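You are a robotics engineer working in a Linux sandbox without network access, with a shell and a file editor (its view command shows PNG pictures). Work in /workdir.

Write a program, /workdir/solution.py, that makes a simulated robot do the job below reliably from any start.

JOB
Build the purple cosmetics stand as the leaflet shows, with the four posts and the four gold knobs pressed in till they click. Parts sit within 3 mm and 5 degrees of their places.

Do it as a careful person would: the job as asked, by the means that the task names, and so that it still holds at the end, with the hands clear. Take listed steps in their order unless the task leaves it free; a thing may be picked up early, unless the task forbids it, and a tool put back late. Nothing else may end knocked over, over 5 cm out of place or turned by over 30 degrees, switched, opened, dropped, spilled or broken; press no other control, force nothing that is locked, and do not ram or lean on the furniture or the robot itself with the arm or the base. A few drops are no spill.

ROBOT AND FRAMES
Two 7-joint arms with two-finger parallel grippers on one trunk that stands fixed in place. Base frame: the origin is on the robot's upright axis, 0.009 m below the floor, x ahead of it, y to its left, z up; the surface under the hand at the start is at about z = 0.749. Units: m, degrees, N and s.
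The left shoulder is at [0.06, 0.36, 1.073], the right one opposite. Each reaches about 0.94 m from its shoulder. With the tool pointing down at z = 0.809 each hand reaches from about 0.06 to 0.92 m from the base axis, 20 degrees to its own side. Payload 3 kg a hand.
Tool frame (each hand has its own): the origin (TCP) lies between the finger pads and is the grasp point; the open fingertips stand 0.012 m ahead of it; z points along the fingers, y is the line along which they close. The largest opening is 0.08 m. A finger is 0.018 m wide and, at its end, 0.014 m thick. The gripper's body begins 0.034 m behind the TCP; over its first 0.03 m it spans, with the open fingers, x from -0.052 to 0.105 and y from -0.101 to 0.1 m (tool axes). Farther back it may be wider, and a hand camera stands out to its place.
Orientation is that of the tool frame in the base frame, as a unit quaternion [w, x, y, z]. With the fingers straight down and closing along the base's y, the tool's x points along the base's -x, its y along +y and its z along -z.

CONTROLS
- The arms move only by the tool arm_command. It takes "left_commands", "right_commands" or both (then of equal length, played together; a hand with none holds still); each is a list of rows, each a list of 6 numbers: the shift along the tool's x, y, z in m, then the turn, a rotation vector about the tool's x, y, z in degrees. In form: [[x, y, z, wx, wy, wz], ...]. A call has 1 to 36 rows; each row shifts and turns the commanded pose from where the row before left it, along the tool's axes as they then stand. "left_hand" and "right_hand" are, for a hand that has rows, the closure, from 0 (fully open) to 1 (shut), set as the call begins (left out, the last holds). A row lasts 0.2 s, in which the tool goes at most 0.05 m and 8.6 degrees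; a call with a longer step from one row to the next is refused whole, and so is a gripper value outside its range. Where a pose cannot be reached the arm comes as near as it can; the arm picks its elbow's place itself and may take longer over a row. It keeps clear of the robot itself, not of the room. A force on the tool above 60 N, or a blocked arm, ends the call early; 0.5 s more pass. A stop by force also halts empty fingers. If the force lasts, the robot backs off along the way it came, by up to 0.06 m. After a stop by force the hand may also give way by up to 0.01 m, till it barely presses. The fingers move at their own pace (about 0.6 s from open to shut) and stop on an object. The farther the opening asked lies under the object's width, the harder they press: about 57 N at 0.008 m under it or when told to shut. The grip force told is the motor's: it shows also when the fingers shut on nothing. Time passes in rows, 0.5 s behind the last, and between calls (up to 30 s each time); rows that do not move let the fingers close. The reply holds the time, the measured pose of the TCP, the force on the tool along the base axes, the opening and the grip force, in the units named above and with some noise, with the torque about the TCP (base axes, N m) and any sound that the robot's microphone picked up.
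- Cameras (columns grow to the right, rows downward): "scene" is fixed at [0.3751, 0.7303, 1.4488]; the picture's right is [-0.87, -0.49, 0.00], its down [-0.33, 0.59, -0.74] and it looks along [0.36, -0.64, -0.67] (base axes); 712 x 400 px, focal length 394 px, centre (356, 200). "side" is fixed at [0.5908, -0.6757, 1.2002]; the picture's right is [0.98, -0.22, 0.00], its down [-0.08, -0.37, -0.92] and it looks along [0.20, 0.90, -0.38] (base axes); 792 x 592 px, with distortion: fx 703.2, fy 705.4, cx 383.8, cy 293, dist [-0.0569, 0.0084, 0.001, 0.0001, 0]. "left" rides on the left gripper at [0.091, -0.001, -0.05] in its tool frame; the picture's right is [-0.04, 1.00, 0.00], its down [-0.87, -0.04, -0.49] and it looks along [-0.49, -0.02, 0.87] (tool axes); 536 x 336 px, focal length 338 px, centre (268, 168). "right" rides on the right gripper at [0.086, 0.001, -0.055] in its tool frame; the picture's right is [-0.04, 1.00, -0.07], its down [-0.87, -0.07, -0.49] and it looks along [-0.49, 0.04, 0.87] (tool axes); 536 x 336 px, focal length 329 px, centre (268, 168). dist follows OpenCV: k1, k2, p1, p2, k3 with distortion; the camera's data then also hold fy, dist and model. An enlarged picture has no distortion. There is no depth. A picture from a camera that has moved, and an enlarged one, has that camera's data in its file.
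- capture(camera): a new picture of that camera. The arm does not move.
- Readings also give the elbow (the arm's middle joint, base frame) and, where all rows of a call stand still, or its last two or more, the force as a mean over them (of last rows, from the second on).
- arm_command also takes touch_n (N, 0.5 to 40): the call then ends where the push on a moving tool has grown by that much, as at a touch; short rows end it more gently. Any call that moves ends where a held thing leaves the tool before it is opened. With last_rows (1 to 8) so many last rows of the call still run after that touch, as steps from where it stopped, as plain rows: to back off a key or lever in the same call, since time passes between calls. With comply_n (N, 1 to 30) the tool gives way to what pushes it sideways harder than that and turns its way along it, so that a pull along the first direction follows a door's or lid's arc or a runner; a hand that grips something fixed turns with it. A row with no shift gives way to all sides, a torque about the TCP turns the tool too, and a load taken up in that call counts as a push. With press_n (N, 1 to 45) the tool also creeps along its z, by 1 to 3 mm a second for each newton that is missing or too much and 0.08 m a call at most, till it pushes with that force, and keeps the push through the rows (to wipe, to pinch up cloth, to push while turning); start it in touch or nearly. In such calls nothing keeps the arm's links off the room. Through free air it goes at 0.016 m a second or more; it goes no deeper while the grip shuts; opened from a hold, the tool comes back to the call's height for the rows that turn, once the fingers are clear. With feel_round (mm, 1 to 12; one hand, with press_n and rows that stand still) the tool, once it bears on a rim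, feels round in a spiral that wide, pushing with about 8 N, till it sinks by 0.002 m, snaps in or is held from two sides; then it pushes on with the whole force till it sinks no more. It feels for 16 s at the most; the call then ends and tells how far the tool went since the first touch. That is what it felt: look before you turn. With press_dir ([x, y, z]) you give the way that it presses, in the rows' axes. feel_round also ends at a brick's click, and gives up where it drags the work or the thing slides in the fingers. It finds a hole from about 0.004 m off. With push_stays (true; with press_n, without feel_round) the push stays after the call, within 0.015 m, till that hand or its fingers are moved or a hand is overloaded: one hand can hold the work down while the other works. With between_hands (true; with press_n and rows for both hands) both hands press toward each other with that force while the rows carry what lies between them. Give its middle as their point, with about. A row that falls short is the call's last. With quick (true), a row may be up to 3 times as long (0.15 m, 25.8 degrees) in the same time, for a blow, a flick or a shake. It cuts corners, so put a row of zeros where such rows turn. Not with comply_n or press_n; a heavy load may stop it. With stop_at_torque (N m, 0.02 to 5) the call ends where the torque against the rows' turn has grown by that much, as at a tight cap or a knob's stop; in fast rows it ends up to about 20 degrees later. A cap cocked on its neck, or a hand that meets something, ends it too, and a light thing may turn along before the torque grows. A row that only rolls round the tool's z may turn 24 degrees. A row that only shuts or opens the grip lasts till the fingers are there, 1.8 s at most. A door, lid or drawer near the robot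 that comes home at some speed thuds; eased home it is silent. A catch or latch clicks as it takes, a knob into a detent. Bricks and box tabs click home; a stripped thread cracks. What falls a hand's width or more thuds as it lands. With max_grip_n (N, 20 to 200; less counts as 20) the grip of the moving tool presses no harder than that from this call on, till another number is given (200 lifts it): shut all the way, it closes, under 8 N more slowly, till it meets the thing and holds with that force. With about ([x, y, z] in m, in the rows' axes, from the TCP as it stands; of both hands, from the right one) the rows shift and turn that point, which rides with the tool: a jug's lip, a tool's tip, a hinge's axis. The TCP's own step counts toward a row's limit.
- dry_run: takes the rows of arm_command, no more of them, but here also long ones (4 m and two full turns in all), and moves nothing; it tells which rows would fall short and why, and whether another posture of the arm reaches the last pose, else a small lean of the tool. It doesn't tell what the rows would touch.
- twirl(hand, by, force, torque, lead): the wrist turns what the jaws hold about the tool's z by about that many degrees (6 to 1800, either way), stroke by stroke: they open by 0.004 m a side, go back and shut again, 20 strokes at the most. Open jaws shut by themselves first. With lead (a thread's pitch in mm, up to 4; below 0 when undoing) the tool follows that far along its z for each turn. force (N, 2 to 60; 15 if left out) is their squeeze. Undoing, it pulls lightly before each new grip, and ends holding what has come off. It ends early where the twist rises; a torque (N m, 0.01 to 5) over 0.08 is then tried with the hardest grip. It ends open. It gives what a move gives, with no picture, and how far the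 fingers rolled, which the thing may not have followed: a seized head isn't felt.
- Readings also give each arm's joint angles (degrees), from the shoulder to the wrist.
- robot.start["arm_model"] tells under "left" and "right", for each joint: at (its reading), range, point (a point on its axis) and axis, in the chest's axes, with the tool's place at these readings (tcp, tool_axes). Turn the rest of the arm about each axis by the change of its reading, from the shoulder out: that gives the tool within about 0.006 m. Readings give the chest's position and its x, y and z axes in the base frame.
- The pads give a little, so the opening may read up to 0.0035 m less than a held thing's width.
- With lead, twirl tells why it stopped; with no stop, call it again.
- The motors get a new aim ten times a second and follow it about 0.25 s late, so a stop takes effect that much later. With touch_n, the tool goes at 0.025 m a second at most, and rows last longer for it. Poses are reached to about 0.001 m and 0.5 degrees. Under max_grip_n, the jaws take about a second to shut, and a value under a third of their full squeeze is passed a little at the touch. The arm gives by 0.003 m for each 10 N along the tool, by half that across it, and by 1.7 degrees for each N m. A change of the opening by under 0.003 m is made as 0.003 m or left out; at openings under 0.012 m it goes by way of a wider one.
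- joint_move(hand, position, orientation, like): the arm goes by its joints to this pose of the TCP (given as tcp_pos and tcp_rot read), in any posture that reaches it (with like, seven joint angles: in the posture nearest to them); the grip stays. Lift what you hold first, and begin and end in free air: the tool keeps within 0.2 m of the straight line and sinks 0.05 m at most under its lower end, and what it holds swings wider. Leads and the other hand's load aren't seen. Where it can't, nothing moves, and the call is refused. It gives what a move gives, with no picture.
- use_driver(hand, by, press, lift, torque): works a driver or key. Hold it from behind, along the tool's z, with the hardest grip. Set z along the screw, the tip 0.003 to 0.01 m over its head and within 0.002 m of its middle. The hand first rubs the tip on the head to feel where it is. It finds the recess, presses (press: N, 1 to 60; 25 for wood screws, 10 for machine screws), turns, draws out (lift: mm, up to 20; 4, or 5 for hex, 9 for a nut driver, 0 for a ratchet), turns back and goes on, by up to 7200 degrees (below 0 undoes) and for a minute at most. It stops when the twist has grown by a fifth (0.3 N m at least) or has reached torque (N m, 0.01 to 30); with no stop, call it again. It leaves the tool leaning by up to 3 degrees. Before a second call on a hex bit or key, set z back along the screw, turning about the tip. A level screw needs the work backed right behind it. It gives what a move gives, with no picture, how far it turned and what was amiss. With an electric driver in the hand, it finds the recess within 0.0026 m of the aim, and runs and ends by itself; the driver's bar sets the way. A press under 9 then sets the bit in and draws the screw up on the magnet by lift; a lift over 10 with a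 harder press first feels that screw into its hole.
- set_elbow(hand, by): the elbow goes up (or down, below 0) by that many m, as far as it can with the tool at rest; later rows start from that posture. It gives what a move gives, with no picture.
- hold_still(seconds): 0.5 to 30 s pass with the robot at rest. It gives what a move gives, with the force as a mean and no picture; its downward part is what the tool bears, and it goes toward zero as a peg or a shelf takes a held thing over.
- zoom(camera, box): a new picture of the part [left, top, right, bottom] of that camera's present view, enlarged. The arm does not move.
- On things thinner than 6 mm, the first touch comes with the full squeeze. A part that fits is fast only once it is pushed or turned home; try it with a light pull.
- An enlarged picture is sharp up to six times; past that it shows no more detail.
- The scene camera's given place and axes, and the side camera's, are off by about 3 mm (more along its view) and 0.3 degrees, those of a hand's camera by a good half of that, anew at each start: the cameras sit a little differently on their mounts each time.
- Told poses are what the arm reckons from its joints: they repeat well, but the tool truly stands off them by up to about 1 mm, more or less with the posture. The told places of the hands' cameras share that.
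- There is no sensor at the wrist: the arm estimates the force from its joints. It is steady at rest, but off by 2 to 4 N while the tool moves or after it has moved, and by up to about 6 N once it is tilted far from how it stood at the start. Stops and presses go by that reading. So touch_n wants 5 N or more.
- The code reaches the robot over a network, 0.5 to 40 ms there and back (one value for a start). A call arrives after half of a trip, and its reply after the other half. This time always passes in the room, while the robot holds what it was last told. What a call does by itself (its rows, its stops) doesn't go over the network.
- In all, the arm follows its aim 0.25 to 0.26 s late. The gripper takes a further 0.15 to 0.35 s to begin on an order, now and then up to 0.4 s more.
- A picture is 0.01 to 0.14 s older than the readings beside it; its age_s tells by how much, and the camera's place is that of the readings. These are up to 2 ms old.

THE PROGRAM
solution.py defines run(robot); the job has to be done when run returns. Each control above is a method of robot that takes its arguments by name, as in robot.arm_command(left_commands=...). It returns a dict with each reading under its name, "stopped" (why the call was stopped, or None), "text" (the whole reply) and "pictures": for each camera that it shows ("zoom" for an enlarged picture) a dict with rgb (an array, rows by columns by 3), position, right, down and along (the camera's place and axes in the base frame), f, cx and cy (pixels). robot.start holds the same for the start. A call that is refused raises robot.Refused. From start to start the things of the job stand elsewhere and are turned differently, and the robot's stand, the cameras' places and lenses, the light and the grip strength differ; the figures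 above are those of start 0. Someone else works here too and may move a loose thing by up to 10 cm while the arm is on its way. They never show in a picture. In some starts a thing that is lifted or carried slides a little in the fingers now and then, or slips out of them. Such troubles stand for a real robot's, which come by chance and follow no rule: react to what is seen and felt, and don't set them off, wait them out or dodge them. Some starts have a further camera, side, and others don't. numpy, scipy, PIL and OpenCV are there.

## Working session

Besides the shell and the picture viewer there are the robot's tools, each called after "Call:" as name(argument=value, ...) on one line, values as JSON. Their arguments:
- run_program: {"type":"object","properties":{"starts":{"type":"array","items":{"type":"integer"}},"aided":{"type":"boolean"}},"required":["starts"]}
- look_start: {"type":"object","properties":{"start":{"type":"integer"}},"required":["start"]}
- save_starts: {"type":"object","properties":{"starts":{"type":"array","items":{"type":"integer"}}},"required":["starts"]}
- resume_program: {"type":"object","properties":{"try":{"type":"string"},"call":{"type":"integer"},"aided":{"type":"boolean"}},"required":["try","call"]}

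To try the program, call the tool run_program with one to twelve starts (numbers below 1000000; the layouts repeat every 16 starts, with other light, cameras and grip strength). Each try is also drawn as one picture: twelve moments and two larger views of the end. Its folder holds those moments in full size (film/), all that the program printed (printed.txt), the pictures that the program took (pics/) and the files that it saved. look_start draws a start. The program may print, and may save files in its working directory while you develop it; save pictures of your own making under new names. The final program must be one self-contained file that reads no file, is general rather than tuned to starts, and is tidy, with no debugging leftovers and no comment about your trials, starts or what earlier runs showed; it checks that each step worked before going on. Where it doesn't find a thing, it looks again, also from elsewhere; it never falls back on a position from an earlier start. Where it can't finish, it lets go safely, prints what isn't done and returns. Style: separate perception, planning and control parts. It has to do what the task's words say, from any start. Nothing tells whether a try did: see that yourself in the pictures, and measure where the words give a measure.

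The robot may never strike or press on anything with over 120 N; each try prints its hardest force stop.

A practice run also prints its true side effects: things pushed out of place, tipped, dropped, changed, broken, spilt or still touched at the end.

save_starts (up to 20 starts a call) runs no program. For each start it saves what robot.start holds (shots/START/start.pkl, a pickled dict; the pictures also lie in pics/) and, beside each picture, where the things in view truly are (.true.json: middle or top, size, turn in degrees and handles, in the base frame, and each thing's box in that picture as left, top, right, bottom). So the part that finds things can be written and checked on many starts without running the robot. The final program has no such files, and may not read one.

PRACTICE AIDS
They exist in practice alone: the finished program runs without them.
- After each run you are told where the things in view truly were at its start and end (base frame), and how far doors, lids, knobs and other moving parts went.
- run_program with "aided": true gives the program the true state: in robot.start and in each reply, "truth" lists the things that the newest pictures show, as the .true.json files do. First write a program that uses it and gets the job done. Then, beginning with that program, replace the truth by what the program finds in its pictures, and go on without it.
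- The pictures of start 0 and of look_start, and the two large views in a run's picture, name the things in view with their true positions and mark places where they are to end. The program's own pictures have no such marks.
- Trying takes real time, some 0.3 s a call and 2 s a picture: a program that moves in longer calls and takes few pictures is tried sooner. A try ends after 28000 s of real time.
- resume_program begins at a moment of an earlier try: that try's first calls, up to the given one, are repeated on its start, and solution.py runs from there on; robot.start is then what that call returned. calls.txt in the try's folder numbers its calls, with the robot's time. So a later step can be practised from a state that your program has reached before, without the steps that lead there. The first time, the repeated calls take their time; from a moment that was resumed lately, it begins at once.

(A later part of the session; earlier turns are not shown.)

```bash
cd /workdir; cat src/g_task.py
```

```text
# ======================================================================================================
# Task: getting about and looking
# ======================================================================================================

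CLOSE, WIDE = (0.3, 0.4, 0.52), (0.48, 0.6)       # distances to look from
SEEN = 0.4                                        # the least quality of a fit that counts


class Bench:
    """The two arms over the table, and what they have seen of it."""

    def __init__(self, robot):
        self.link = Link(robot)
        self.arms = [Arm(self.link, side) for side in ("left", "right")]
        self.scene = None
        self.in_doubt = True        # whether things may be elsewhere than the scene has them
        self.confirmed = []         # the loose parts that were seen closely, and not touched since

    def other(self, arm):
        return self.arms[arm is self.arms[0]]

    def nearest(self, body):
        return min(self.arms, key=lambda arm: norm(arm.kinematics.shoulder - body.centre))

    def terrain(self):
        """In doubt the hands stay over all parts; till the table is found, about as high as they began."""
        if not self.scene:
            return Terrain(min(origin(arm.kinematics.tool)[2] for arm in self.arms) - 0.044)
        terrain = terrain_of(self.scene)
        return Terrain(np.maximum(terrain.height, top_of(self.scene.board) + TALLEST)) if self.in_doubt else terrain

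    def travel(self, arm, goal, make_way=True):
        """Brings the tool as close over the goal as is safe to travel. Returns whether there was a way."""
        self.unwind(arm)
        ways = route(arm, goal, self.terrain(), self.other(arm).envelope)
        if ways is None:
            return make_way and self.park(self.other(arm)) and self.travel(arm, goal, make_way=False)
        stopped = arm.follow([arm.kinematics.way(arm.pose), ways[0]], ways)
        self.other(arm).check_load(stopped)
        if stopped:
            raise Setback(f"the {arm.side} arm was {stopped}")
        self.unwind(arm)
        arm.settle(tool_pose(ways[-1]), within=0.012)
        return True

    def unwind(self, arm):
        """The shoulder's joints wind up against each other over many moves; where there is room, this undoes it."""
        kinematics, joints = arm.kinematics, np.radians(arm.reading("joint angles"))
        wanted = kinematics.solve(arm.pose[None])[0][0]
        if np.abs(joints - wanted)[:3].max() > 35 * DEG:
            sway = kinematics.forward(np.linspace(joints, wanted, 12))[0]
            if (lift_needed(kinematics, sway, arm.opening, arm.load, self.terrain()).max() < 0.01
                    and gap_between(kinematics.envelope(sway), self.other(arm).envelope).min() > ARM_MARGIN):
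                with suppress(Setback):
                    arm.take_posture(wanted)

    def reach(self, arm, goal):
        if not self.travel(arm, goal):
            raise Setback(f"there is no clear way for the {arm.side} arm")

    def rise(self, arm):
        lift, = lift_needed(arm.kinematics, arm.pose[None], arm.opening, arm.load, self.terrain(), 0.008)
        if lift > 0:
            arm.glide(shift(lift * Z) @ arm.pose, pace=0.012)

    def park(self, arm):
        parking = arm.kinematics.parking
        return arm.off(parking) < 0.02 or self.travel(arm, parking, make_way=False)

    def picture(self, arm, focus=None):
        other = self.other(arm)
        view = arm.picture(focus)
        return replace(view, screens=view.screens + [hand(other.pose, other.opening)])

    def look(self, arm, aims, distances, subjects, earlier, focus=None):
        """A view of the subjects (see viewpoints) from the best place that the arm can get to."""
        other = self.other(arm)
        subjects = [(points, [hand(other.pose, other.opening), *hiding]) for points, hiding in subjects]
        for pose in viewpoints(arm, aims, distances, subjects, earlier, self.terrain(), other.envelope)[:6]:
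            if arm.off(pose) < MM or self.travel(arm, pose, make_way=False):
                break
        return self.picture(arm, focus)

    def close_views(self, arms, subjects, views=()):
        """The views given, and an enlarged one of the subjects by each of the arms."""
        points, views = np.concatenate([points for points, _ in subjects]), list(views)
        middle = (points.min(0) + points.max(0)) / 2
        for arm in arms:
            views.append(self.look(arm, [middle], CLOSE, subjects, views, widened(points)))
        return views

    def crossed_views(self, arm, subjects):
        """A view of the subjects by this arm from where it is, and as many more as it takes to tell depth."""
        views, other = [self.picture(arm, widened(np.concatenate([points for points, _ in subjects])))], self.other(arm)
        for viewer in (other, other if arm.load else arm, other):
            view = self.close_views([viewer], subjects, views)[-1]
            if all(norm(view.eye - earlier.eye) > 0.02 for earlier in views):
                views.append(view)
            if all(seen_in_depth(points, views, hiding) for points, hiding in subjects):
                break
        return views

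    def wide_views(self, earlier):
        """One more view of the table by each arm, of what the earlier ones show least."""
        if self.scene:
            middle, hiding = self.scene.board.pose @ shift(0.02 * Z), self.scene.bodies()
        else:
            middle, hiding = shift([0.74, 0, TABLE_HEIGHTS.mean()]) @ turn(Z, -np.pi / 2), []
        area = apply(middle, grid(span(0.48, 0.04), span(0.21, 0.03), [0]))
        aims = apply(middle, grid(span(0.24, 0.12), [0], [0]))
        views = list(earlier)
        for arm in sorted(self.arms, key=lambda arm: origin(arm.pose)[2]):
            if not arm.load and arm.opening < FULL_OPENING - 0.005:
                arm.open_to(FULL_OPENING)
            view = self.look(arm, aims, WIDE, [(area, hiding)], views)
            views.append(replace(view, screens=view.screens + [a.load.moved(a.pose) for a in self.arms if a.load]))
        return views

    def get_bearings(self):
        """Finds the shelves and the board, and on them the kit's size and how the cameras sit and tint."""
        views, shelves = self.wide_views([]), []
        while len(shelves) < 2:
            if len(views) >= 8:
                raise Setback("the two shelves are not to be seen")
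            views = self.wide_views(views)
            shelves = find_shelves(views, [shelf_level(views)], 1.0, 2)
        bottom, top = name_shelves(shelves, views)
        for arm in self.arms:
            own = [view for view in views if view.source == arm.side]
            arm.cast = colour_cast(own, bottom.at(grid(span(0.15, 0.01), span(0.11, 0.01), [0])), shelves)
            for view in own:
                view.cast = arm.cast
        board = find_board(views, origin(bottom.pose)[2], bottom.scale, shelves)
        if not board:
            raise Setback("the board is not to be seen")
        self.scene = Scene(board, bottom, [top])
        for arm in self.arms:
            self.park(self.other(arm))
            views += self.close_views([arm] * 4, [(thinned(bottom.skin, 60), [])])
        fit = refine(bottom, views, freedom(scale=0.02), 0.008, [top], mount_doubt=MOUNT_DOUBT)
        board = find_board(fit.views[:-8], origin(fit.body.pose)[2], fit.body.scale, shelves)
        if not board or fit.quality < SEEN:
            self.scene = None
            raise Setback("the close views of the bottom shelf do not agree")
        for arm in self.arms:
            errors = fit.camera_errors[[view.source == arm.side for view in views]]
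            arm.mount_error = arm.mount_error @ small_motion(errors.mean(0))
        self.scene = Scene(board, levelled(fit.body, board), [top])

    def survey(self):
        """Finds all the parts anew; while some are missing it looks again from other places."""
        if not self.scene:
            self.get_bearings()
        held = [arm.load.shape for arm in self.arms if arm.load]
        views, dismissed, scene = self.wide_views([]), [], None
        while len(views) < 10 and (not scene or any(scene.lacks(shape, held) > 0 for shape in (POST, TOP, KNOB))):
            views = self.wide_views(views)
            scene = find_stand(views, self.scene, held)
            if scene:
                self.scene = scene
                self.find_loose_parts(views, held, dismissed)
        if not scene:
            raise Setback("the bottom shelf is not to be seen")
        self.in_doubt, self.confirmed = False, [part for part in self.confirmed if part in scene.loose]

    def find_loose_parts(self, views, held, dismissed):
        """Adds the posts and knobs to the scene. Only standing posts are plain from afar."""
        scene = self.scene
        for shape, find in ((POST, standing_posts), (POST, fallen_posts), (KNOB, likely_knobs)):
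            wanted = scene.lacks(shape, held)
            guesses = find(views, scene.board, scene.bodies())[:wanted + 2] if wanted > 0 else []
            for guess in sorted(guesses, key=lambda guess: not same_part(guess, self.confirmed)):
                if scene.lacks(shape, held) > 0 and not same_part(guess, dismissed + scene.loose):
                    part = guess if find is standing_posts else same_part(guess, self.confirmed) or self.inspect(guess)
                    (scene.loose if part else dismissed).append(part or guess)

    def inspect(self, guess):
        """A post or knob as close views show it, or None if there is none."""
        others, views = self.scene.bodies(), []
        nearest = self.nearest(guess)
        for arms in ([nearest, nearest], [self.other(nearest), nearest]):
            views = self.close_views(arms, [(thinned(guess.skin, 60), others)], views)
            fit = fit_closely(guess, views, self.scene.board, others)
            if not SEEN - 0.1 < fit.quality < SEEN + 0.22 and seen_in_depth(guess.skin, views, others):
                break
        if fit.quality < SEEN or not apart_from([fit], others) or not has_colour(fit.body, views, others):
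            return None
        self.confirmed.append(squared(fit.body, self.scene.board))
        return self.confirmed[-1]

    def look_again(self, arm, part):
        """A loose part as this arm sees it from where it is, or from elsewhere if it is hidden from there."""
        others, views = self.scene.bodies(part), [self.picture(arm, widened(part.skin))]
        if views[0].shows(part.skin, others).mean() < 0.4:
            views = self.close_views([self.other(arm), arm], [(thinned(part.skin, 60), others)])
        fit = track(part, views, others, freedom(height=1e-6, tilt=1e-6, yaw=4 * DEG))
        if fit.quality < SEEN or norm(fit.body.centre - part.centre) > 0.008:
            raise Setback(f"the {part.shape.name} is not where it was")
        return fit.body

    def view_seat(self, arm, seat, part):
        """Looks at a part at or over a seat, and fits the stand anew unless the hand hides it.

        Returns the views, set right by the stand, the seat's part as it is to end in them, and the bodies around.
        """
        scene = self.scene
        base = scene.seat(TOP_SEAT) if seat > TOP_SEAT else scene.bottom
        around = scene.bodies(TOP_SEAT if seat > TOP_SEAT else base, seat)
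        rims = base.skin[norm((base.skin - origin(scene.seat(seat).pose))[:, :2]) < (0.02 if part.shape.round else 1)]
        subjects = (thinned(part.skin, 60), [base, *around]), (thinned(rims, 60), [part, *around])
        views = self.crossed_views(arm, subjects)
        if sum(len(outline(base, view, [part, *around]).local) for view in views) < 100:
            return views, scene.seat(seat), [base, *around]
        fit = track(base, views, [part, *around], freedom(height=0.5 * MM, tilt=1e-6, yaw=3 * DEG))
        if fit.quality < SEEN:
            raise Setback("the stand is not where it was")
        motion = fit.body.pose @ inverse(base.pose)
        seen = fit.views, scene.seat(seat).moved(motion), [fit.body, *around]
        scene.bottom = levelled(scene.bottom.moved(motion), scene.board)
        return seen


# ======================================================================================================
# Task: the leaflet's steps
# ======================================================================================================

PRESS_N = 50
ENTRY = {POST: 0.016, TOP: 0.042, KNOB: 0.01}       # how far over its place a part begins to go on
HOVER = 0.013                                       # how far over that it is lined up
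PROUD = 0.75 * MM                                   # a post or knob that stands higher than this may not be fast
CLICKS = len(SEATS) - 1                             # all but the top shelf click
PATIENCE = 40                                       # steps to get one more part home; a failed one counts thrice


class Builder(Bench):
    """Takes the leaflet's steps one by one; after a setback it looks at everything anew and goes on from there."""

    def __init__(self, robot):
        super().__init__(robot)
        self.transfer = None        # that of the part in hand
        self.aim = None             # the arm and the tool pose that the present step works with
        self.site = None            # where the bottom shelf is to go
        self.site_ready = False
        self.clicked = set()
        self.silent_presses = Counter()

    def fetch(self, transfer):
        """Takes a part, after a last look at it from close by."""
        arm, part, scene = transfer.arm, transfer.part, self.scene
        self.confirmed = [body for body in self.confirmed if body is not part]
        self.aim = arm, transfer.grasp
        arm.open_to(transfer.hold.opening)
        if not self.travel(arm, transfer.grasp @ shift(-(0.06 if part.shape.round else 0.15) * Z)):
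            self.reach(arm, transfer.grasp)
        grasp = motion_between(part, self.look_again(arm, part).pose) @ transfer.grasp
        self.reach(arm, grasp)
        if arm.lower(grasp) > 0.003:
            raise Setback(f"the {arm.side} hand met something on its way to the {part.shape.name}")
        arm.grip()
        if not -0.004 < arm.opening - transfer.hold.width < 0.0025 or arm.opening < 1.5 * MM:
            arm.open_to(transfer.hold.opening)
            raise Setback(f"the {arm.side} hand did not get hold of the {part.shape.name}")
        arm.load, self.transfer = part.moved(inverse(transfer.grasp)), transfer
        if part is scene.bottom:
            scene.bottom = None
        else:
            scene.loose.remove(part)
        self.rise(arm)

    def release(self, arm):
        arm.open_to(self.transfer.hold.opening)
        self.rise(arm)

    def deliver(self, arm):
        """Brings the held part to its goal; if that can't be done as it is held now, to a place to rest."""
        planned = self.transfer.goal
        goal = self.carry(arm, [planned] if planned.seat is None else seat_goals(self.scene))
        pose = self.line_up(arm, goal) if goal else None
        if pose is None:
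            self.shun_aim()
            self.put_aside(arm)
        elif goal.seat is None:
            self.set_down(arm, pose)
        else:
            self.insert(arm, pose, goal.seat)

    def carry(self, arm, goals):
        """Brings the held part over the best of the goals. Returns that one, or None if it can get to none."""
        if not goals:
            return None
        cost, pose, goal = best_placing(arm, arm.load, self.transfer.hold.opening, goals, terrain_of(self.scene))
        self.aim = arm, pose
        return goal if np.isfinite(cost) and self.travel(arm, pose) else None

    def put_aside(self, arm):
        """Sets the held part down at a free place; by touch alone if it can't be seen how it is held."""
        goal = self.carry(arm, resting_goals([arm], self.scene, arm.load.moved(arm.pose)))
        if not goal:
            raise Setback(f"there is nowhere to put the {arm.load.shape.name}")
        pose = self.line_up(arm, goal)
        if pose is None:
            self.set_down(arm, motion_between(arm.load.moved(arm.pose), goal.pose) @ arm.pose, leeway=0.05)
        else:
            self.set_down(arm, pose)

    def sight_load(self, arm, goal):
        """Sees how the part lies in the fingers and where its goal is.

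        Returns the tool's pose with the part there, or None if the part can't be made out.
        """
        part = arm.load.moved(arm.pose)
        if goal.seat is None:
            target, around = goal, self.scene.bodies()
            views = self.crossed_views(arm, [(thinned(part.skin, 60), around)])
        else:
            views, target, around = self.view_seat(arm, goal.seat, part)
        fit = fit_in_hand(part, arm.pose, views, around)
        if fit.quality < SEEN:
            return None
        arm.load = part.moved(inverse(arm.pose) @ motion_between(part, fit.body.pose))
        return motion_between(fit.body, target.pose) @ arm.pose

    def line_up(self, arm, goal):
        """Steers the held part by sight to just over its goal.

        Returns the tool's pose with the part there, or None if it has slid so that it takes a new plan.
        """
        height = HOVER + (0 if goal.seat is None else ENTRY[arm.load.shape])
        for _ in range(5):
            pose = self.sight_load(arm, goal)
            if pose is None:
                return None
            hover = shift(height * Z) @ pose
            if arm.off(hover) < 0.006:
                return pose
            if arm.off(shift(arm.height_over(pose) * Z) @ pose) > 0.01:
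                if np.isinf(pose_costs(arm.kinematics, pose[None], arm.opening, self.terrain(), arm.load)[0]):
                    return None
                self.reach(arm, pose)
            if arm.lower(hover) > 0.004:
                raise Setback(f"something is in the way of the {arm.load.shape.name}")
        raise Setback(f"the {arm.load.shape.name} does not stay over its place")

    def set_down(self, arm, pose, leeway=0.006):
        if arm.lower(shift(-0.001 * Z) @ pose) > leeway:
            raise Setback(f"something is in the way of the {arm.load.shape.name}")
        part = arm.load.moved(pose)
        if part.shape is BOTTOM:
            self.scene.bottom = part
        else:
            self.scene.loose.append(part)
        self.release(arm)
        self.in_doubt = True

    def insert(self, arm, home, seat):
        """Puts the held part, which is lined up over its seat, on it and presses it home."""
        shape = arm.load.shape
        unloaded, clicks = arm.force(), self.link.clicks
        on_rim = 0.7 * ENTRY[shape]
        if all(arm.lower(home) > on_rim for _ in range(2)):
            arm.feel_for_hole()
            if arm.height_over(home) > on_rim and self.link.clicks == clicks:
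                raise Setback(f"the {shape.name} does not go onto its seat")
        if shape is TOP:
            arm.press(unloaded, 25 if arm.height_over(home) > 0.002 else 4, origin(home)[2] - 0.006)
        elif self.link.clicks == clicks:
            arm.press(unloaded, PRESS_N if lean_of(home) < 20 * DEG else 12, origin(home)[2] - 0.002)
        self.scene.seated.add(seat)
        if self.link.clicks > clicks:
            self.clicked.add(seat)
        self.release(arm)
        self.check_seat(arm, seat)

    def check_seat(self, arm, seat):
        views, expected, around = self.view_seat(arm, seat, self.scene.seat(seat))
        fit = refine(expected, views, freedom(tilt=2 * DEG, yaw=2 * DEG), 0.004, around)
        if fit.quality < SEEN or norm(fit.body.centre - expected.centre) > 0.0025:
            raise Setback(f"the {expected.shape.name} does not look seated")
        if (fit.body.centre - expected.centre)[2] > PROUD:
            self.clicked.discard(seat)

    def press_home(self, seat):
        """Presses a part that is on its seat, but has not clicked, with the fingertips."""
        plan = fingertip_pose(self.arms, self.scene, seat)
        if not plan:
            raise Setback(f"no hand reaches the {SEATS[seat][0].name} on its seat")
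        arm, pose = self.aim = plan
        arm.open_to(0)
        self.reach(arm, shift(0.03 * Z) @ pose)
        unloaded, clicks = arm.force(), self.link.clicks
        arm.lower(pose)
        if self.link.clicks == clicks:
            arm.press(unloaded, PRESS_N + 5 * self.silent_presses[seat], origin(pose)[2] - 0.005)
        if self.link.clicks > clicks:
            self.clicked.add(seat)
        elif abs(arm.height_over(pose)) < 0.002:
            self.silent_presses[seat] += 1
        self.rise(arm)
        self.check_seat(arm, seat)

    def prepare_site(self):
        """Step 1: the bottom shelf lies flat on the board, in reach, with room to take the knobs around it."""
        scene, transfer = self.scene, None
        if self.site is None or norm(origin(self.site - scene.bottom.pose)) > 0.008:
            sites = building_sites(self.arms, scene)
            if sites and not np.allclose(sites[0].pose, scene.bottom.pose, atol=1e-3):
                transfer = plan_transfer(self.arms, scene, scene.bottom, sites[:12] + sites[12::20])
            self.site = transfer.goal.pose if transfer else scene.bottom.pose
        transfer = plan_clearing(self.arms, scene, self.site) or transfer
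        if transfer:
            self.fetch(transfer)
        else:
            self.site_ready = True

    def fetch_next(self):
        """Takes a loose part of the present step: fallen ones first, while there is a choice of seats."""
        scene, goals = self.scene, seat_goals(self.scene)
        shape = SEATS[goals[0].seat][0]
        parts = sorted((body for body in scene.loose if body.shape is shape),
                       key=lambda body: norm(self.nearest(body).kinematics.shoulder - body.centre))
        if not parts:
            raise Setback(f"a {shape.name} is not to be found")
        for plan, part in sorted(product((plan_transfer, plan_relay), parts), key=lambda way: way[1].tilt < 30 * DEG):
            transfer = plan(self.arms, scene, part, goals)
            if transfer:
                return self.fetch(transfer)
        for part in parts if shape.round else ():
            drag = plan_drag(self.arms, scene, part)
            if drag:
                return self.drag(drag)
        raise Setback(f"no hand can take a {shape.name} as it lies")

    def drag(self, drag):
        """Slides a thing along, so that a part which can't be taken comes free."""
        arm, self.confirmed = drag.arm, []
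        self.aim = arm, drag.start
        arm.open_to(drag.opening)
        self.reach(arm, drag.start)
        if arm.lower(drag.start) > 0.003:
            raise Setback(f"the {arm.side} hand met something on its way down")
        if drag.opening > FORK:
            arm.grip()
        arm.glide(shift(drag.move) @ arm.pose, pace=0.003, touch_n=TOUCH_N)
        if drag.opening > FORK:
            arm.open_to(drag.opening)
        else:
            arm.glide(shift(-0.005 * unit(drag.move)) @ arm.pose)
        self.in_doubt = True

    def step(self):
        """Does the next thing that is needed."""
        holder = next((arm for arm in self.arms if arm.load), None)
        if self.in_doubt:
            for arm in self.arms:
                self.rise(arm)
            self.survey()
        elif holder:
            self.deliver(holder)
        elif not self.site_ready:
            self.prepare_site()
        elif self.scene.seated - self.scene.home:
            self.press_home(min(self.scene.seated - self.scene.home))
        else:
            self.fetch_next()
        self.take_stock()

    def take_stock(self):
        """A part is home once it has clicked, or has twice borne the full force without going any deeper.

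        If clicks are missing in the end, each knob is pressed once more, and with it its post.
        """
        scene, presses = self.scene, self.silent_presses
        self.clicked &= scene.seated
        scene.home = {seat for seat in scene.seated if seat in self.clicked or seat == TOP_SEAT or presses[seat] >= 2}
        if len(scene.home) == len(SEATS) and self.link.clicks < CLICKS:
            scene.home -= {seat for seat in KNOB_SEATS if not presses[seat]}

    def undone(self):
        return [shape.name for n, (shape, _) in enumerate(SEATS) if not self.scene or n not in self.scene.home]

    def let_go(self, arm):
        """As a last resort, lowers what the hand still holds till it touches, and opens."""
        if arm.load:
            arm.lower(shift((origin(self.scene.board.pose) - origin(arm.pose)) * Z) @ arm.pose)
            self.release(arm)

    def stand_clear(self):
        """Leaves the hands empty and away from the work."""
        for arm in self.arms:
            if arm.load:
                self.attempt(self.put_aside, arm)
                self.attempt(self.let_go, arm)
        for action in (self.rise, self.park, self.park):
            for arm in self.arms:
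                self.attempt(action, arm)

    def shun_aim(self):
        if self.aim:
            arm, pose = self.aim
            arm.kinematics.shunned.append(pose)

    def attempt(self, action, *arguments):
        """Returns whether the action went as planned."""
        self.aim = None
        try:
            action(*arguments)
        except Setback as setback:
            print(f"Setback: {setback}.")
            self.in_doubt = True
            self.shun_aim()
            return False
        return True

    def report(self):
        missing = ", ".join(f"{count} x {name}" for name, count in Counter(self.undone()).items())
        if missing:
            return f"Not done; still to be put on and pressed home: {missing}."
        if self.link.clicks < CLICKS:
            return f"All parts are on and were pressed hard, but only {self.link.clicks} of {CLICKS} clicked."
        return "The stand is built."

    def build(self):
        steps = Counter()
        try:
            while (left := len(self.undone())) and steps[left] < (PATIENCE if self.scene else PATIENCE / 4):
                steps[left] += 1 if self.attempt(self.step) else 3
        finally:
            self.stand_clear()
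            print(self.report())


def run(robot):
    Builder(robot).build()
```

```bash
cd /workdir; cat src/c_find.py
```

```text
# ======================================================================================================
# Perception: finding the things on the table
# ======================================================================================================

PLAN_CELL = 4 * MM
PLAN = grid(np.arange(0.35, 1.15, PLAN_CELL), np.arange(-0.85, 0.85, PLAN_CELL), [0]).reshape(200, -1, 3)
TABLE_HEIGHTS = np.arange(0.68, 0.86, 0.01)


def votes(views, images, points):
    """The mean of the images at the points, over the views that show them; less where only one does."""
    total, count = 0, 0
    for view, image in zip(views, images):
        pixels = view.project(points)
        shown = view.frames(pixels) * sample(view.unscreened(), pixels)
        total, count = total + sample(image, pixels) * shown, count + shown
    return (total / np.maximum(count, 1.7)).astype(np.float32)


def spots(view, colour, width, near):
    """The likeness of a colour where it stands out in patches narrower than width, at about the distance of near."""
    pixels = int(width / view.pixel_size(near)) | 1
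    image = view.likeness(colour)
    narrow = cv2.morphologyEx(image, cv2.MORPH_TOPHAT, np.ones((pixels, pixels), np.uint8))
    return np.clip(np.minimum(narrow, 1.5 * (image - cv2.GaussianBlur(image, (0, 0), pixels / 2))), 0, 1)


def peaks(score, count, apart, least):
    """The cells of the highest local maxima of a map over PLAN."""
    cells = np.argwhere((score == ndimage.maximum_filter(score, int(2 * apart / PLAN_CELL) | 1)) & (score > least))
    return sorted(map(tuple, cells), key=lambda cell: -score[cell])[:count]


def rectangles(image, length, width, count):
    """(Score, pose at z = 0) where a rectangle of this size is brightest against its border in a map over PLAN."""
    steps = span(np.hypot(length, width) / 2 + 0.04, PLAN_CELL)
    yaws, scores = np.arange(0, 180, 3) * DEG, []
    for yaw in yaws:
        local = np.abs(apply(turn(Z, -yaw), grid(steps, steps, [0]))).reshape(len(steps), -1, 3)
        outside = np.maximum(local[..., 0] - length / 2, local[..., 1] - width / 2)
        inner, border = outside < 0, (outside >= 0) & (outside < 0.025)
        kernel = inner / inner.sum() - 0.6 * border / border.sum()
        scores.append(cv2.filter2D(image, -1, kernel.astype(np.float32), borderType=cv2.BORDER_CONSTANT))
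    score, yaw = np.max(scores, 0), yaws[np.argmax(scores, 0)]
    return [(score[cell], shift(PLAN[cell]) @ turn(Z, yaw[cell])) for cell in peaks(score, count, 0.03, 0.15)]


def square(half, step):
    return grid(span(half, step), span(half, step), [0])


def cube(half, step):
    return grid(*[span(half, step)] * 3)


def best_match(guesses, views, offsets, step, others=(), count=1):
    """The few guesses that match best, each at its best offset."""
    matches = sorted((search(guess, views, offsets, step, others) for guess in guesses), key=lambda m: -m[1])
    return [body for body, _ in matches[:count]]


def turned_about_centre(body, rotations):
    return [body.moved(about(body.centre, turn(rotation))) for rotation in rotations]


def distinct(fits, apart, least):
    """The good fits, best first, without those that repeat a better one."""
    kept = []
    for fit in sorted(fits, key=lambda f: -f.quality):
        if fit.quality > least and all(norm(fit.body.centre - k.body.centre) > apart for k in kept):
            kept.append(fit)
    return kept


def tones_at(views, points, others=()):
    """The median tones of the points in the views that show them."""
    seen = [sample(view.tones(), view.project(points[view.shows(points, others)])) for view in views]
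    return np.median(np.concatenate(seen + [np.zeros((1, 3))]), 0)


def shelf_level(views):
    """The height of the shelves' feet: at about that height the views agree best on what is purple."""
    images = [view.likeness("purple") for view in views]
    return max(TABLE_HEIGHTS, key=lambda z: np.sum(votes(views, images, PLAN[::2, ::2] + z * Z) ** 3)) - 0.016


def find_shelves(views, levels, scale, count, others=()):
    """Up to so many shelves, with their feet near these levels. Steep tilts are tried last."""
    images, guesses, fits = [view.likeness("purple") for view in views], [], []
    for level in levels:
        purple = votes(views, images, PLAN + (level + 0.016) * Z)
        guesses += [(score, Body(TOP, shift(level * Z) @ pose, scale))
                    for score, pose in rectangles(purple, 0.2 * scale, 0.125 * scale, 4)]
    guesses.sort(key=lambda guess: -guess[0])
    for tilt, (_, guess) in product((0, 21 * DEG), guesses[:5]):
        good = distinct(fits, 0.05, 0.5)
        if len(good) < count and all(norm(fit.body.centre - guess.centre) > 0.09 for fit in good):
            turns = grid(span(tilt, 7 * DEG), span(tilt, 7 * DEG), span(4 * DEG, 4 * DEG))
            body, = best_match(turned_about_centre(guess, turns), views, cube(0.018, 0.006), 0.006, others)
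            fits.append(refine(body, views, freedom(scale=0.03), 0.009, others, mount_doubt=MOUNT_DOUBT))
    return [fit.body for fit in distinct(fits, 0.05, 0.4)[:count]]


def name_shelves(shelves, views):
    """Two shelves as (bottom, top): the darker is the bottom one."""
    floor = grid(span(0.07, 0.01), span(0.03, 0.01), [0.02])
    dark, light = sorted(shelves, key=lambda shelf: tones_at(views, shelf.at(floor))[2])
    return replace(dark, shape=BOTTOM), replace(light, shape=TOP)


def colour_cast(views, points, others):
    """The hue that the camera of these views gives to the board, from points that mostly lie on it."""
    return tuple((views[0].cast + tones_at(views, points, others)[:2]).tolist())


def find_board(views, level, scale, others):
    """The board with its top near this level; its y axis points away from the robot."""
    wood = votes(views, [view.likeness("wood") + 0.5 * view.likeness("purple") for view in views], PLAN + level * Z)
    half_length, half_width, thickness = BOARD.boxes[0, :, 1] * scale
    fits = []
    for _, pose in rectangles(wood, 2 * half_length, 2 * half_width, 2):
        guess = Body(BOARD, shift((level - thickness) * Z) @ pose @ turn(Z, np.pi * (pose[0, 1] < 0)), scale)
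        yaws = turned_about_centre(guess, span(3 * DEG, 1.5 * DEG)[:, None] * Z)
        body, = best_match(yaws, views, square(0.042, 0.006), 0.006, others)
        free = freedom(height=MM, tilt=1e-6, scale=0.005)
        fits.append(refine(body, views, free, 0.009, others, mount_doubt=MOUNT_DOUBT))
    return next((fit.body for fit in distinct(fits, 1.0, 0.3)), None)


def inset(board, points):
    """How far inside the board's edges points lie."""
    return (BOARD.boxes[0, :2, 1] - np.abs(board.local(points)[..., :2])).min(-1) * board.scale


def top_of(board):
    return board.at(2 * BOARD.middle)[2]


def ground(board, points):
    """The height of the board or the table under the points."""
    return np.where(inset(board, points) > 0, top_of(board), origin(board.pose)[2])


def near_board(board, points):
    """Whether a part may be at these points: around the board, but not where the leaflet stands behind it."""
    along, across, _ = np.moveaxis(board.local(points), -1, 0)
    return (inset(board, points) > -0.25) & ((across < 0.2) | (np.abs(along) > 0.22))


def standing_posts(views, board, others):
    """The posts that stand upright on the board or the table, clearest first."""
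    images = [spots(view, "white", 0.06, board.centre) for view in views]
    feet = PLAN + ground(board, PLAN)[..., None] * Z
    score = np.mean([votes(views, images, feet + z * Z) for z in np.arange(0.015, 0.14, 0.015)], 0)
    fits = []
    for cell in peaks(score * near_board(board, feet), 16, 0.012, 0.2):
        post, _ = search(Body(POST, shift(feet[cell]), board.scale), views, square(0.009, 0.003), 0.003, others)
        fits.append(refine(post, views, freedom(height=0.5 * MM, tilt=0.5 * DEG), 0.003, others))
    return [squared(fit.body, board) for fit in distinct(apart_from(fits, others), 0.016, 0.43)]


def fallen_posts(views, board, others):
    """What may be posts that lie or lean, likeliest first: straight runs of white in the space over the table."""
    images = [spots(view, "white", 0.06, board.centre) for view in views]
    near = PLAN[near_board(board, PLAN)]
    space = (near[:, None] + np.arange(0.008, 0.08, 0.005)[:, None] * Z + origin(board.pose) * Z).reshape(-1, 3)
    score = votes(views, images, space)
    cloud = space[np.argsort(-score)[:min(4000, np.sum(score > 0.4))]]
    for body in others:
        cloud = cloud[body.distance(cloud) > (0.006 if body.shape is POST else 0)]
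    length, fits, random = 2 * POST.middle[2] * board.scale, [], np.random.default_rng(0)
    while len(cloud) > 10 and len(fits) < 10:
        a, b = random.choice(cloud, (2, 20000))
        apt = (norm(b - a) > 0.04) & (norm(b - a) < length)
        if not apt.any():
            break
        axes = unit(b - a)[apt]
        centres = (a + b)[apt] / 2 + axes * random.uniform(-0.02, 0.02, (apt.sum(), 1))
        runs = centres[:, None] + axes[:, None] * np.linspace(-length / 2, length / 2, 15)[:, None]
        rests = np.abs(runs[..., 2].min(1) - top_of(board) - 0.003) < 0.016
        best = np.argmax(votes(views, images, runs).mean(1) + 0.1 * rests)
        for axis in (axes[best], -axes[best]):
            guess = Body(POST, shift(centres[best] - axis * length / 2) @ turn(swing(Z, axis)), board.scale)
            offsets = grid(span(0.004, 0.004), span(0.004, 0.004), span(0.036, 0.003)) @ guess.pose[:3, :3].T
            fits.append(refine(search(guess, views, offsets, 0.004, others)[0], views, freedom(), 0.006, others))
        cloud = cloud[segment_distance(runs[best, :1], runs[best, -1:], cloud)[0] > 0.018]
    fits = [fit for fit in apart_from(fits, others) if has_colour(fit.body, views, others)]
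    return [squared(fit.body, board) for fit in distinct(fits, 0.016, 0.38)]


def likely_knobs(views, board, others):
    """What may be loose knobs, on the table or in a shelf, likeliest first. How they lie is only a guess from afar."""
    images, fits = [spots(view, "gold", 0.04, board.centre) for view in views], []
    raised = [body for body in others if body.shape is TOP and body.centre[2] > top_of(board) + 0.05]
    floors = [(top_of(board), near_board(board, PLAN)),
              *[(origin(shelf.pose)[2] + 0.008, norm((PLAN - shelf.centre)[..., :2]) < 0.1) for shelf in raised]]
    for level, area in floors:
        points = PLAN + (level + 0.007) * Z
        score = cv2.GaussianBlur(votes(views, images, points), (0, 0), 1.2) * area
        for cell in peaks(score, 16, 0.012, 0.15):
            guess = Body(KNOB, shift(points[cell] - KNOB.middle), board.scale)
            body, _ = search(guess, views, cube(0.012, 0.003), 0.003, others)
            fits.append(refine(body, views, freedom(tilt=0.5 * DEG), 0.003, others))
    return [squared(fit.body, board) for fit in distinct(apart_from(fits, others), 0.016, 0.25)]


def apart_from(fits, others):
    return [fit for fit in fits if all(body.distance(fit.body.centre) > 0.002 for body in others)]


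def same_part(guess, known):
    """The one of the known parts that is at the place of the guess, or None."""
    alike = (part for part in known if part.shape is guess.shape)
    return next((part for part in alike if norm(part.centre - guess.centre) < 0.008), None)


def squared(part, board):
    """A round part with its y axis level; if it nearly stands on the board or the table, then exactly so."""
    foot = origin(part.pose)
    floor = ground(board, foot + square(0.005, 0.005))
    gap = min(foot[2] - floor, key=abs)
    if part.tilt < (8 if part.shape is KNOB else 2) * DEG and abs(gap) < 0.0025:
        return replace(part, pose=shift(foot - gap * Z))
    return replace(part, pose=shift(foot) @ turn(Z, bearing(part.axis)) @ turn(Y, part.tilt))


def rests(part, board, others):
    """Whether a part bears on something, and neither floats nor sinks in."""
    points = part.at(part.shape.surface(2.5 * MM))
    gap = min(np.min(points[:, 2] - ground(board, points)), *[body.distance(points).min() for body in others])
    return abs(gap) < 0.003


def track(body, views, others, free, reach=0.012):
    """Fits a body again that may have been pushed a little along the table."""
    body, _ = search(body, views, square(reach, 0.002), 0.002, others)
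    return refine(body, views, free, 0.003, others)


def fit_in_hand(part, tool, views, others):
    """Fits a held part, which may have slid or turned between the pads, in views whose cameras are set right."""
    slides = grid(span(0.014, 0.002), [0], span(0.026 if part.shape is POST else 0.014, 0.002)) @ tool[:3, :3].T
    if part.shape is POST:
        slides = apply(turn(swing(-tool[:3, 2], part.axis)), slides) - 0.012 * part.axis
    free = freedom(tilt=(1.5 if part.shape is KNOB else 5) * DEG)

    def best_fit(guesses):
        fits = [refine(body, views, free, 0.003, others, doubt=POSTURE_DOUBT / 4) for body in guesses]
        return max(fits, key=lambda fit: fit.quality)

    sunk = [part.moved(shift(-depth * Z)) for depth in np.arange(0, 0.013, 0.003)]
    slid = best_fit([*sunk, search(part, views, slides, 0.002, others)[0]])
    if slid.quality > 0.6:
        return slid
    turns = span(36 * DEG, (6 if part.shape is KNOB else 2) * DEG)
    guesses = [part.moved(about(origin(tool), turn(tool[:3, 1], angle))) for angle in turns]
    turned = best_fit(best_match(guesses, views, slides, 0.002, others, count=3))
    return turned if turned.quality > slid.quality + 0.05 else slid


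def knob_guesses(knob, views, others):
    """The likeliest ways in which a knob stands or lies at about this place."""
    images = [cv2.GaussianBlur(spots(view, "gold", 0.04, knob.centre), (0, 0), 0.006 / view.pixel_size(knob.centre))
              for view in views]
    places = knob.centre + cube(0.02, 0.002)
    vacant = np.all([body.distance(places) > 0.004 for body in others], 0)
    golden = places[np.argmax(votes(views, images, places) * vacant)]
    outlined = search(knob, views, cube(0.009, 0.003), 0.003)[0].centre
    attitudes = [(0, 0), (180, 0), *product((50, 90, 116, 151), range(0, 360, 24))]
    guesses = [replace(knob, pose=shift(centre) @ turn(Z, yaw * DEG) @ turn(Y, tilt * DEG) @ shift(-KNOB.middle))
               for tilt, yaw in attitudes for centre in (golden, outlined)]
    return [match for group, count in ((guesses[:2], 2), (guesses[2:4], 1), (guesses[4:], 8))
            for match in best_match(group, views, cube(0.006, 0.002), 0.002, others, count)]


def post_guesses(post, views, others):
    """A lying post at about this place, either way round."""
    post, _ = search(post, views, cube(0.009, 0.003), 0.003, others)
    return [search(body, views, span(0.02, 0.002)[:, None] * post.axis, 0.002, others)[0]
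            for body in turned_about_centre(post, np.outer([0, np.pi], post.pose[:3, 1]))]


def fit_closely(part, views, board, others):
    """Fits a loose post or knob in close views, whichever way round it lies."""
    def merit(fit):
        strayed = ramp(norm(fit.body.centre - part.centre), 0.014, 0.022) if part.shape is KNOB else 0
        return fit.quality + 0.15 * rests(fit.body, board, others) - 0.1 * strayed

    guesses = (knob_guesses if part.shape is KNOB else post_guesses)(part, views, others)
    return max((refine(body, views, freedom(), 0.003, others) for body in guesses), key=merit)


def seen_in_depth(points, views, others):
    """Whether two of the views show a good share of the points from well apart."""
    rays = [unit(view.eye - points.mean(0)) for view in views if view.shows(points, others).mean() > 0.25]
    return any(norm(a - b) > 0.45 for a, b in product(rays, rays))


def has_colour(body, views, others):
    inner, colour = body.centre + 0.6 * (body.skin - body.centre), body.shape.colour
    values = [sample(view.likeness(colour), view.project(inner[view.shows(inner, others)])) for view in views]
    return np.median(np.concatenate(values + [[0]])) > 0.3


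def levelled(shelf, board):
    """A shelf that nearly lies flat on the board, exactly so."""
    if shelf.tilt > 1.5 * DEG or abs(origin(shelf.pose)[2] - top_of(board)) > 0.004:
        return shelf
    return replace(shelf, pose=shift([*origin(shelf.pose)[:2], top_of(board)]) @ turn(Z, bearing(shelf.pose[:3, 0])))


def find_stand(views, last, held):
    """The scene with only the shelves and what sits on its seats; None without the bottom shelf.

    Of the last scene it keeps which parts are home, and follows the board, which lies loose. held: the shapes in hand.
    """
    fit = track(last.board, views, last.bodies(), freedom(height=1e-6, tilt=1e-6), reach=0.03)
    board, level = fit.body if fit.quality > 0.5 else last.board, top_of(last.board)
    storey = SEATS[TOP_SEAT][1] * board.scale
    wanted = [shape for shape in (BOTTOM, TOP) if shape not in held]
    shelves = find_shelves(views, [level + storey[2]], board.scale, 1) if len(last.home) >= TOP_SEAT else []
    if shelves and TOP in wanted and shelves[0].tilt < 8 * DEG:
        under = levelled(replace(shelves[0], pose=shift([*shelves[0].centre[:2], level])
                                 @ turn(Z, bearing(shelves[0].pose[:3, 0]))), board)
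        named = {BOTTOM: under, TOP: shelves[0]}
    else:
        shelves += find_shelves(views, [level], board.scale, len(wanted) - len(shelves))
        named = dict(zip(wanted, name_shelves(shelves, views) if len(shelves) == 2 else shelves))
    if BOTTOM in wanted and BOTTOM not in named:
        return None
    for shape, shelf in named.items():
        others = [other for other in named.values() if other is not shelf]
        fit = refine(Body(shape, shelf.pose, board.scale), views, freedom(), 0.005, others)
        named[shape] = levelled(fit.body, board)
    scene = Scene(board, named.get(BOTTOM), [named[TOP]] if TOP in named else [], set(last.home), set(last.home))
    if scene.bottom and last.bottom and scene.bottom.pose[:3, 0] @ last.bottom.pose[:3, 0] < 0:
        scene.bottom = replace(scene.bottom, pose=scene.bottom.pose @ turn(Z, np.pi))
    for seat in scene.due() if scene.bottom else ():
        if is_taken(scene, seat, views):
            scene.seated.add(seat)
    if TOP_SEAT in scene.seated:
        scene.loose = []
    return scene


def is_taken(scene, seat, views):
    """Whether a part sits on the seat, pressed in or not."""
    if seat == TOP_SEAT:
        return any(norm(shelf.centre - scene.seat(seat).centre) < 0.003 for shelf in scene.loose)
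    others = scene.bodies()
    part, _ = search(scene.seat(seat), views, np.arange(0, 0.014, 0.002)[:, None] * Z, 0.002, others)
    fit = refine(part, views, freedom(level=MM, tilt=2 * DEG), 0.003, others)
    return fit.quality > 0.4 and has_colour(fit.body, views, others)
```

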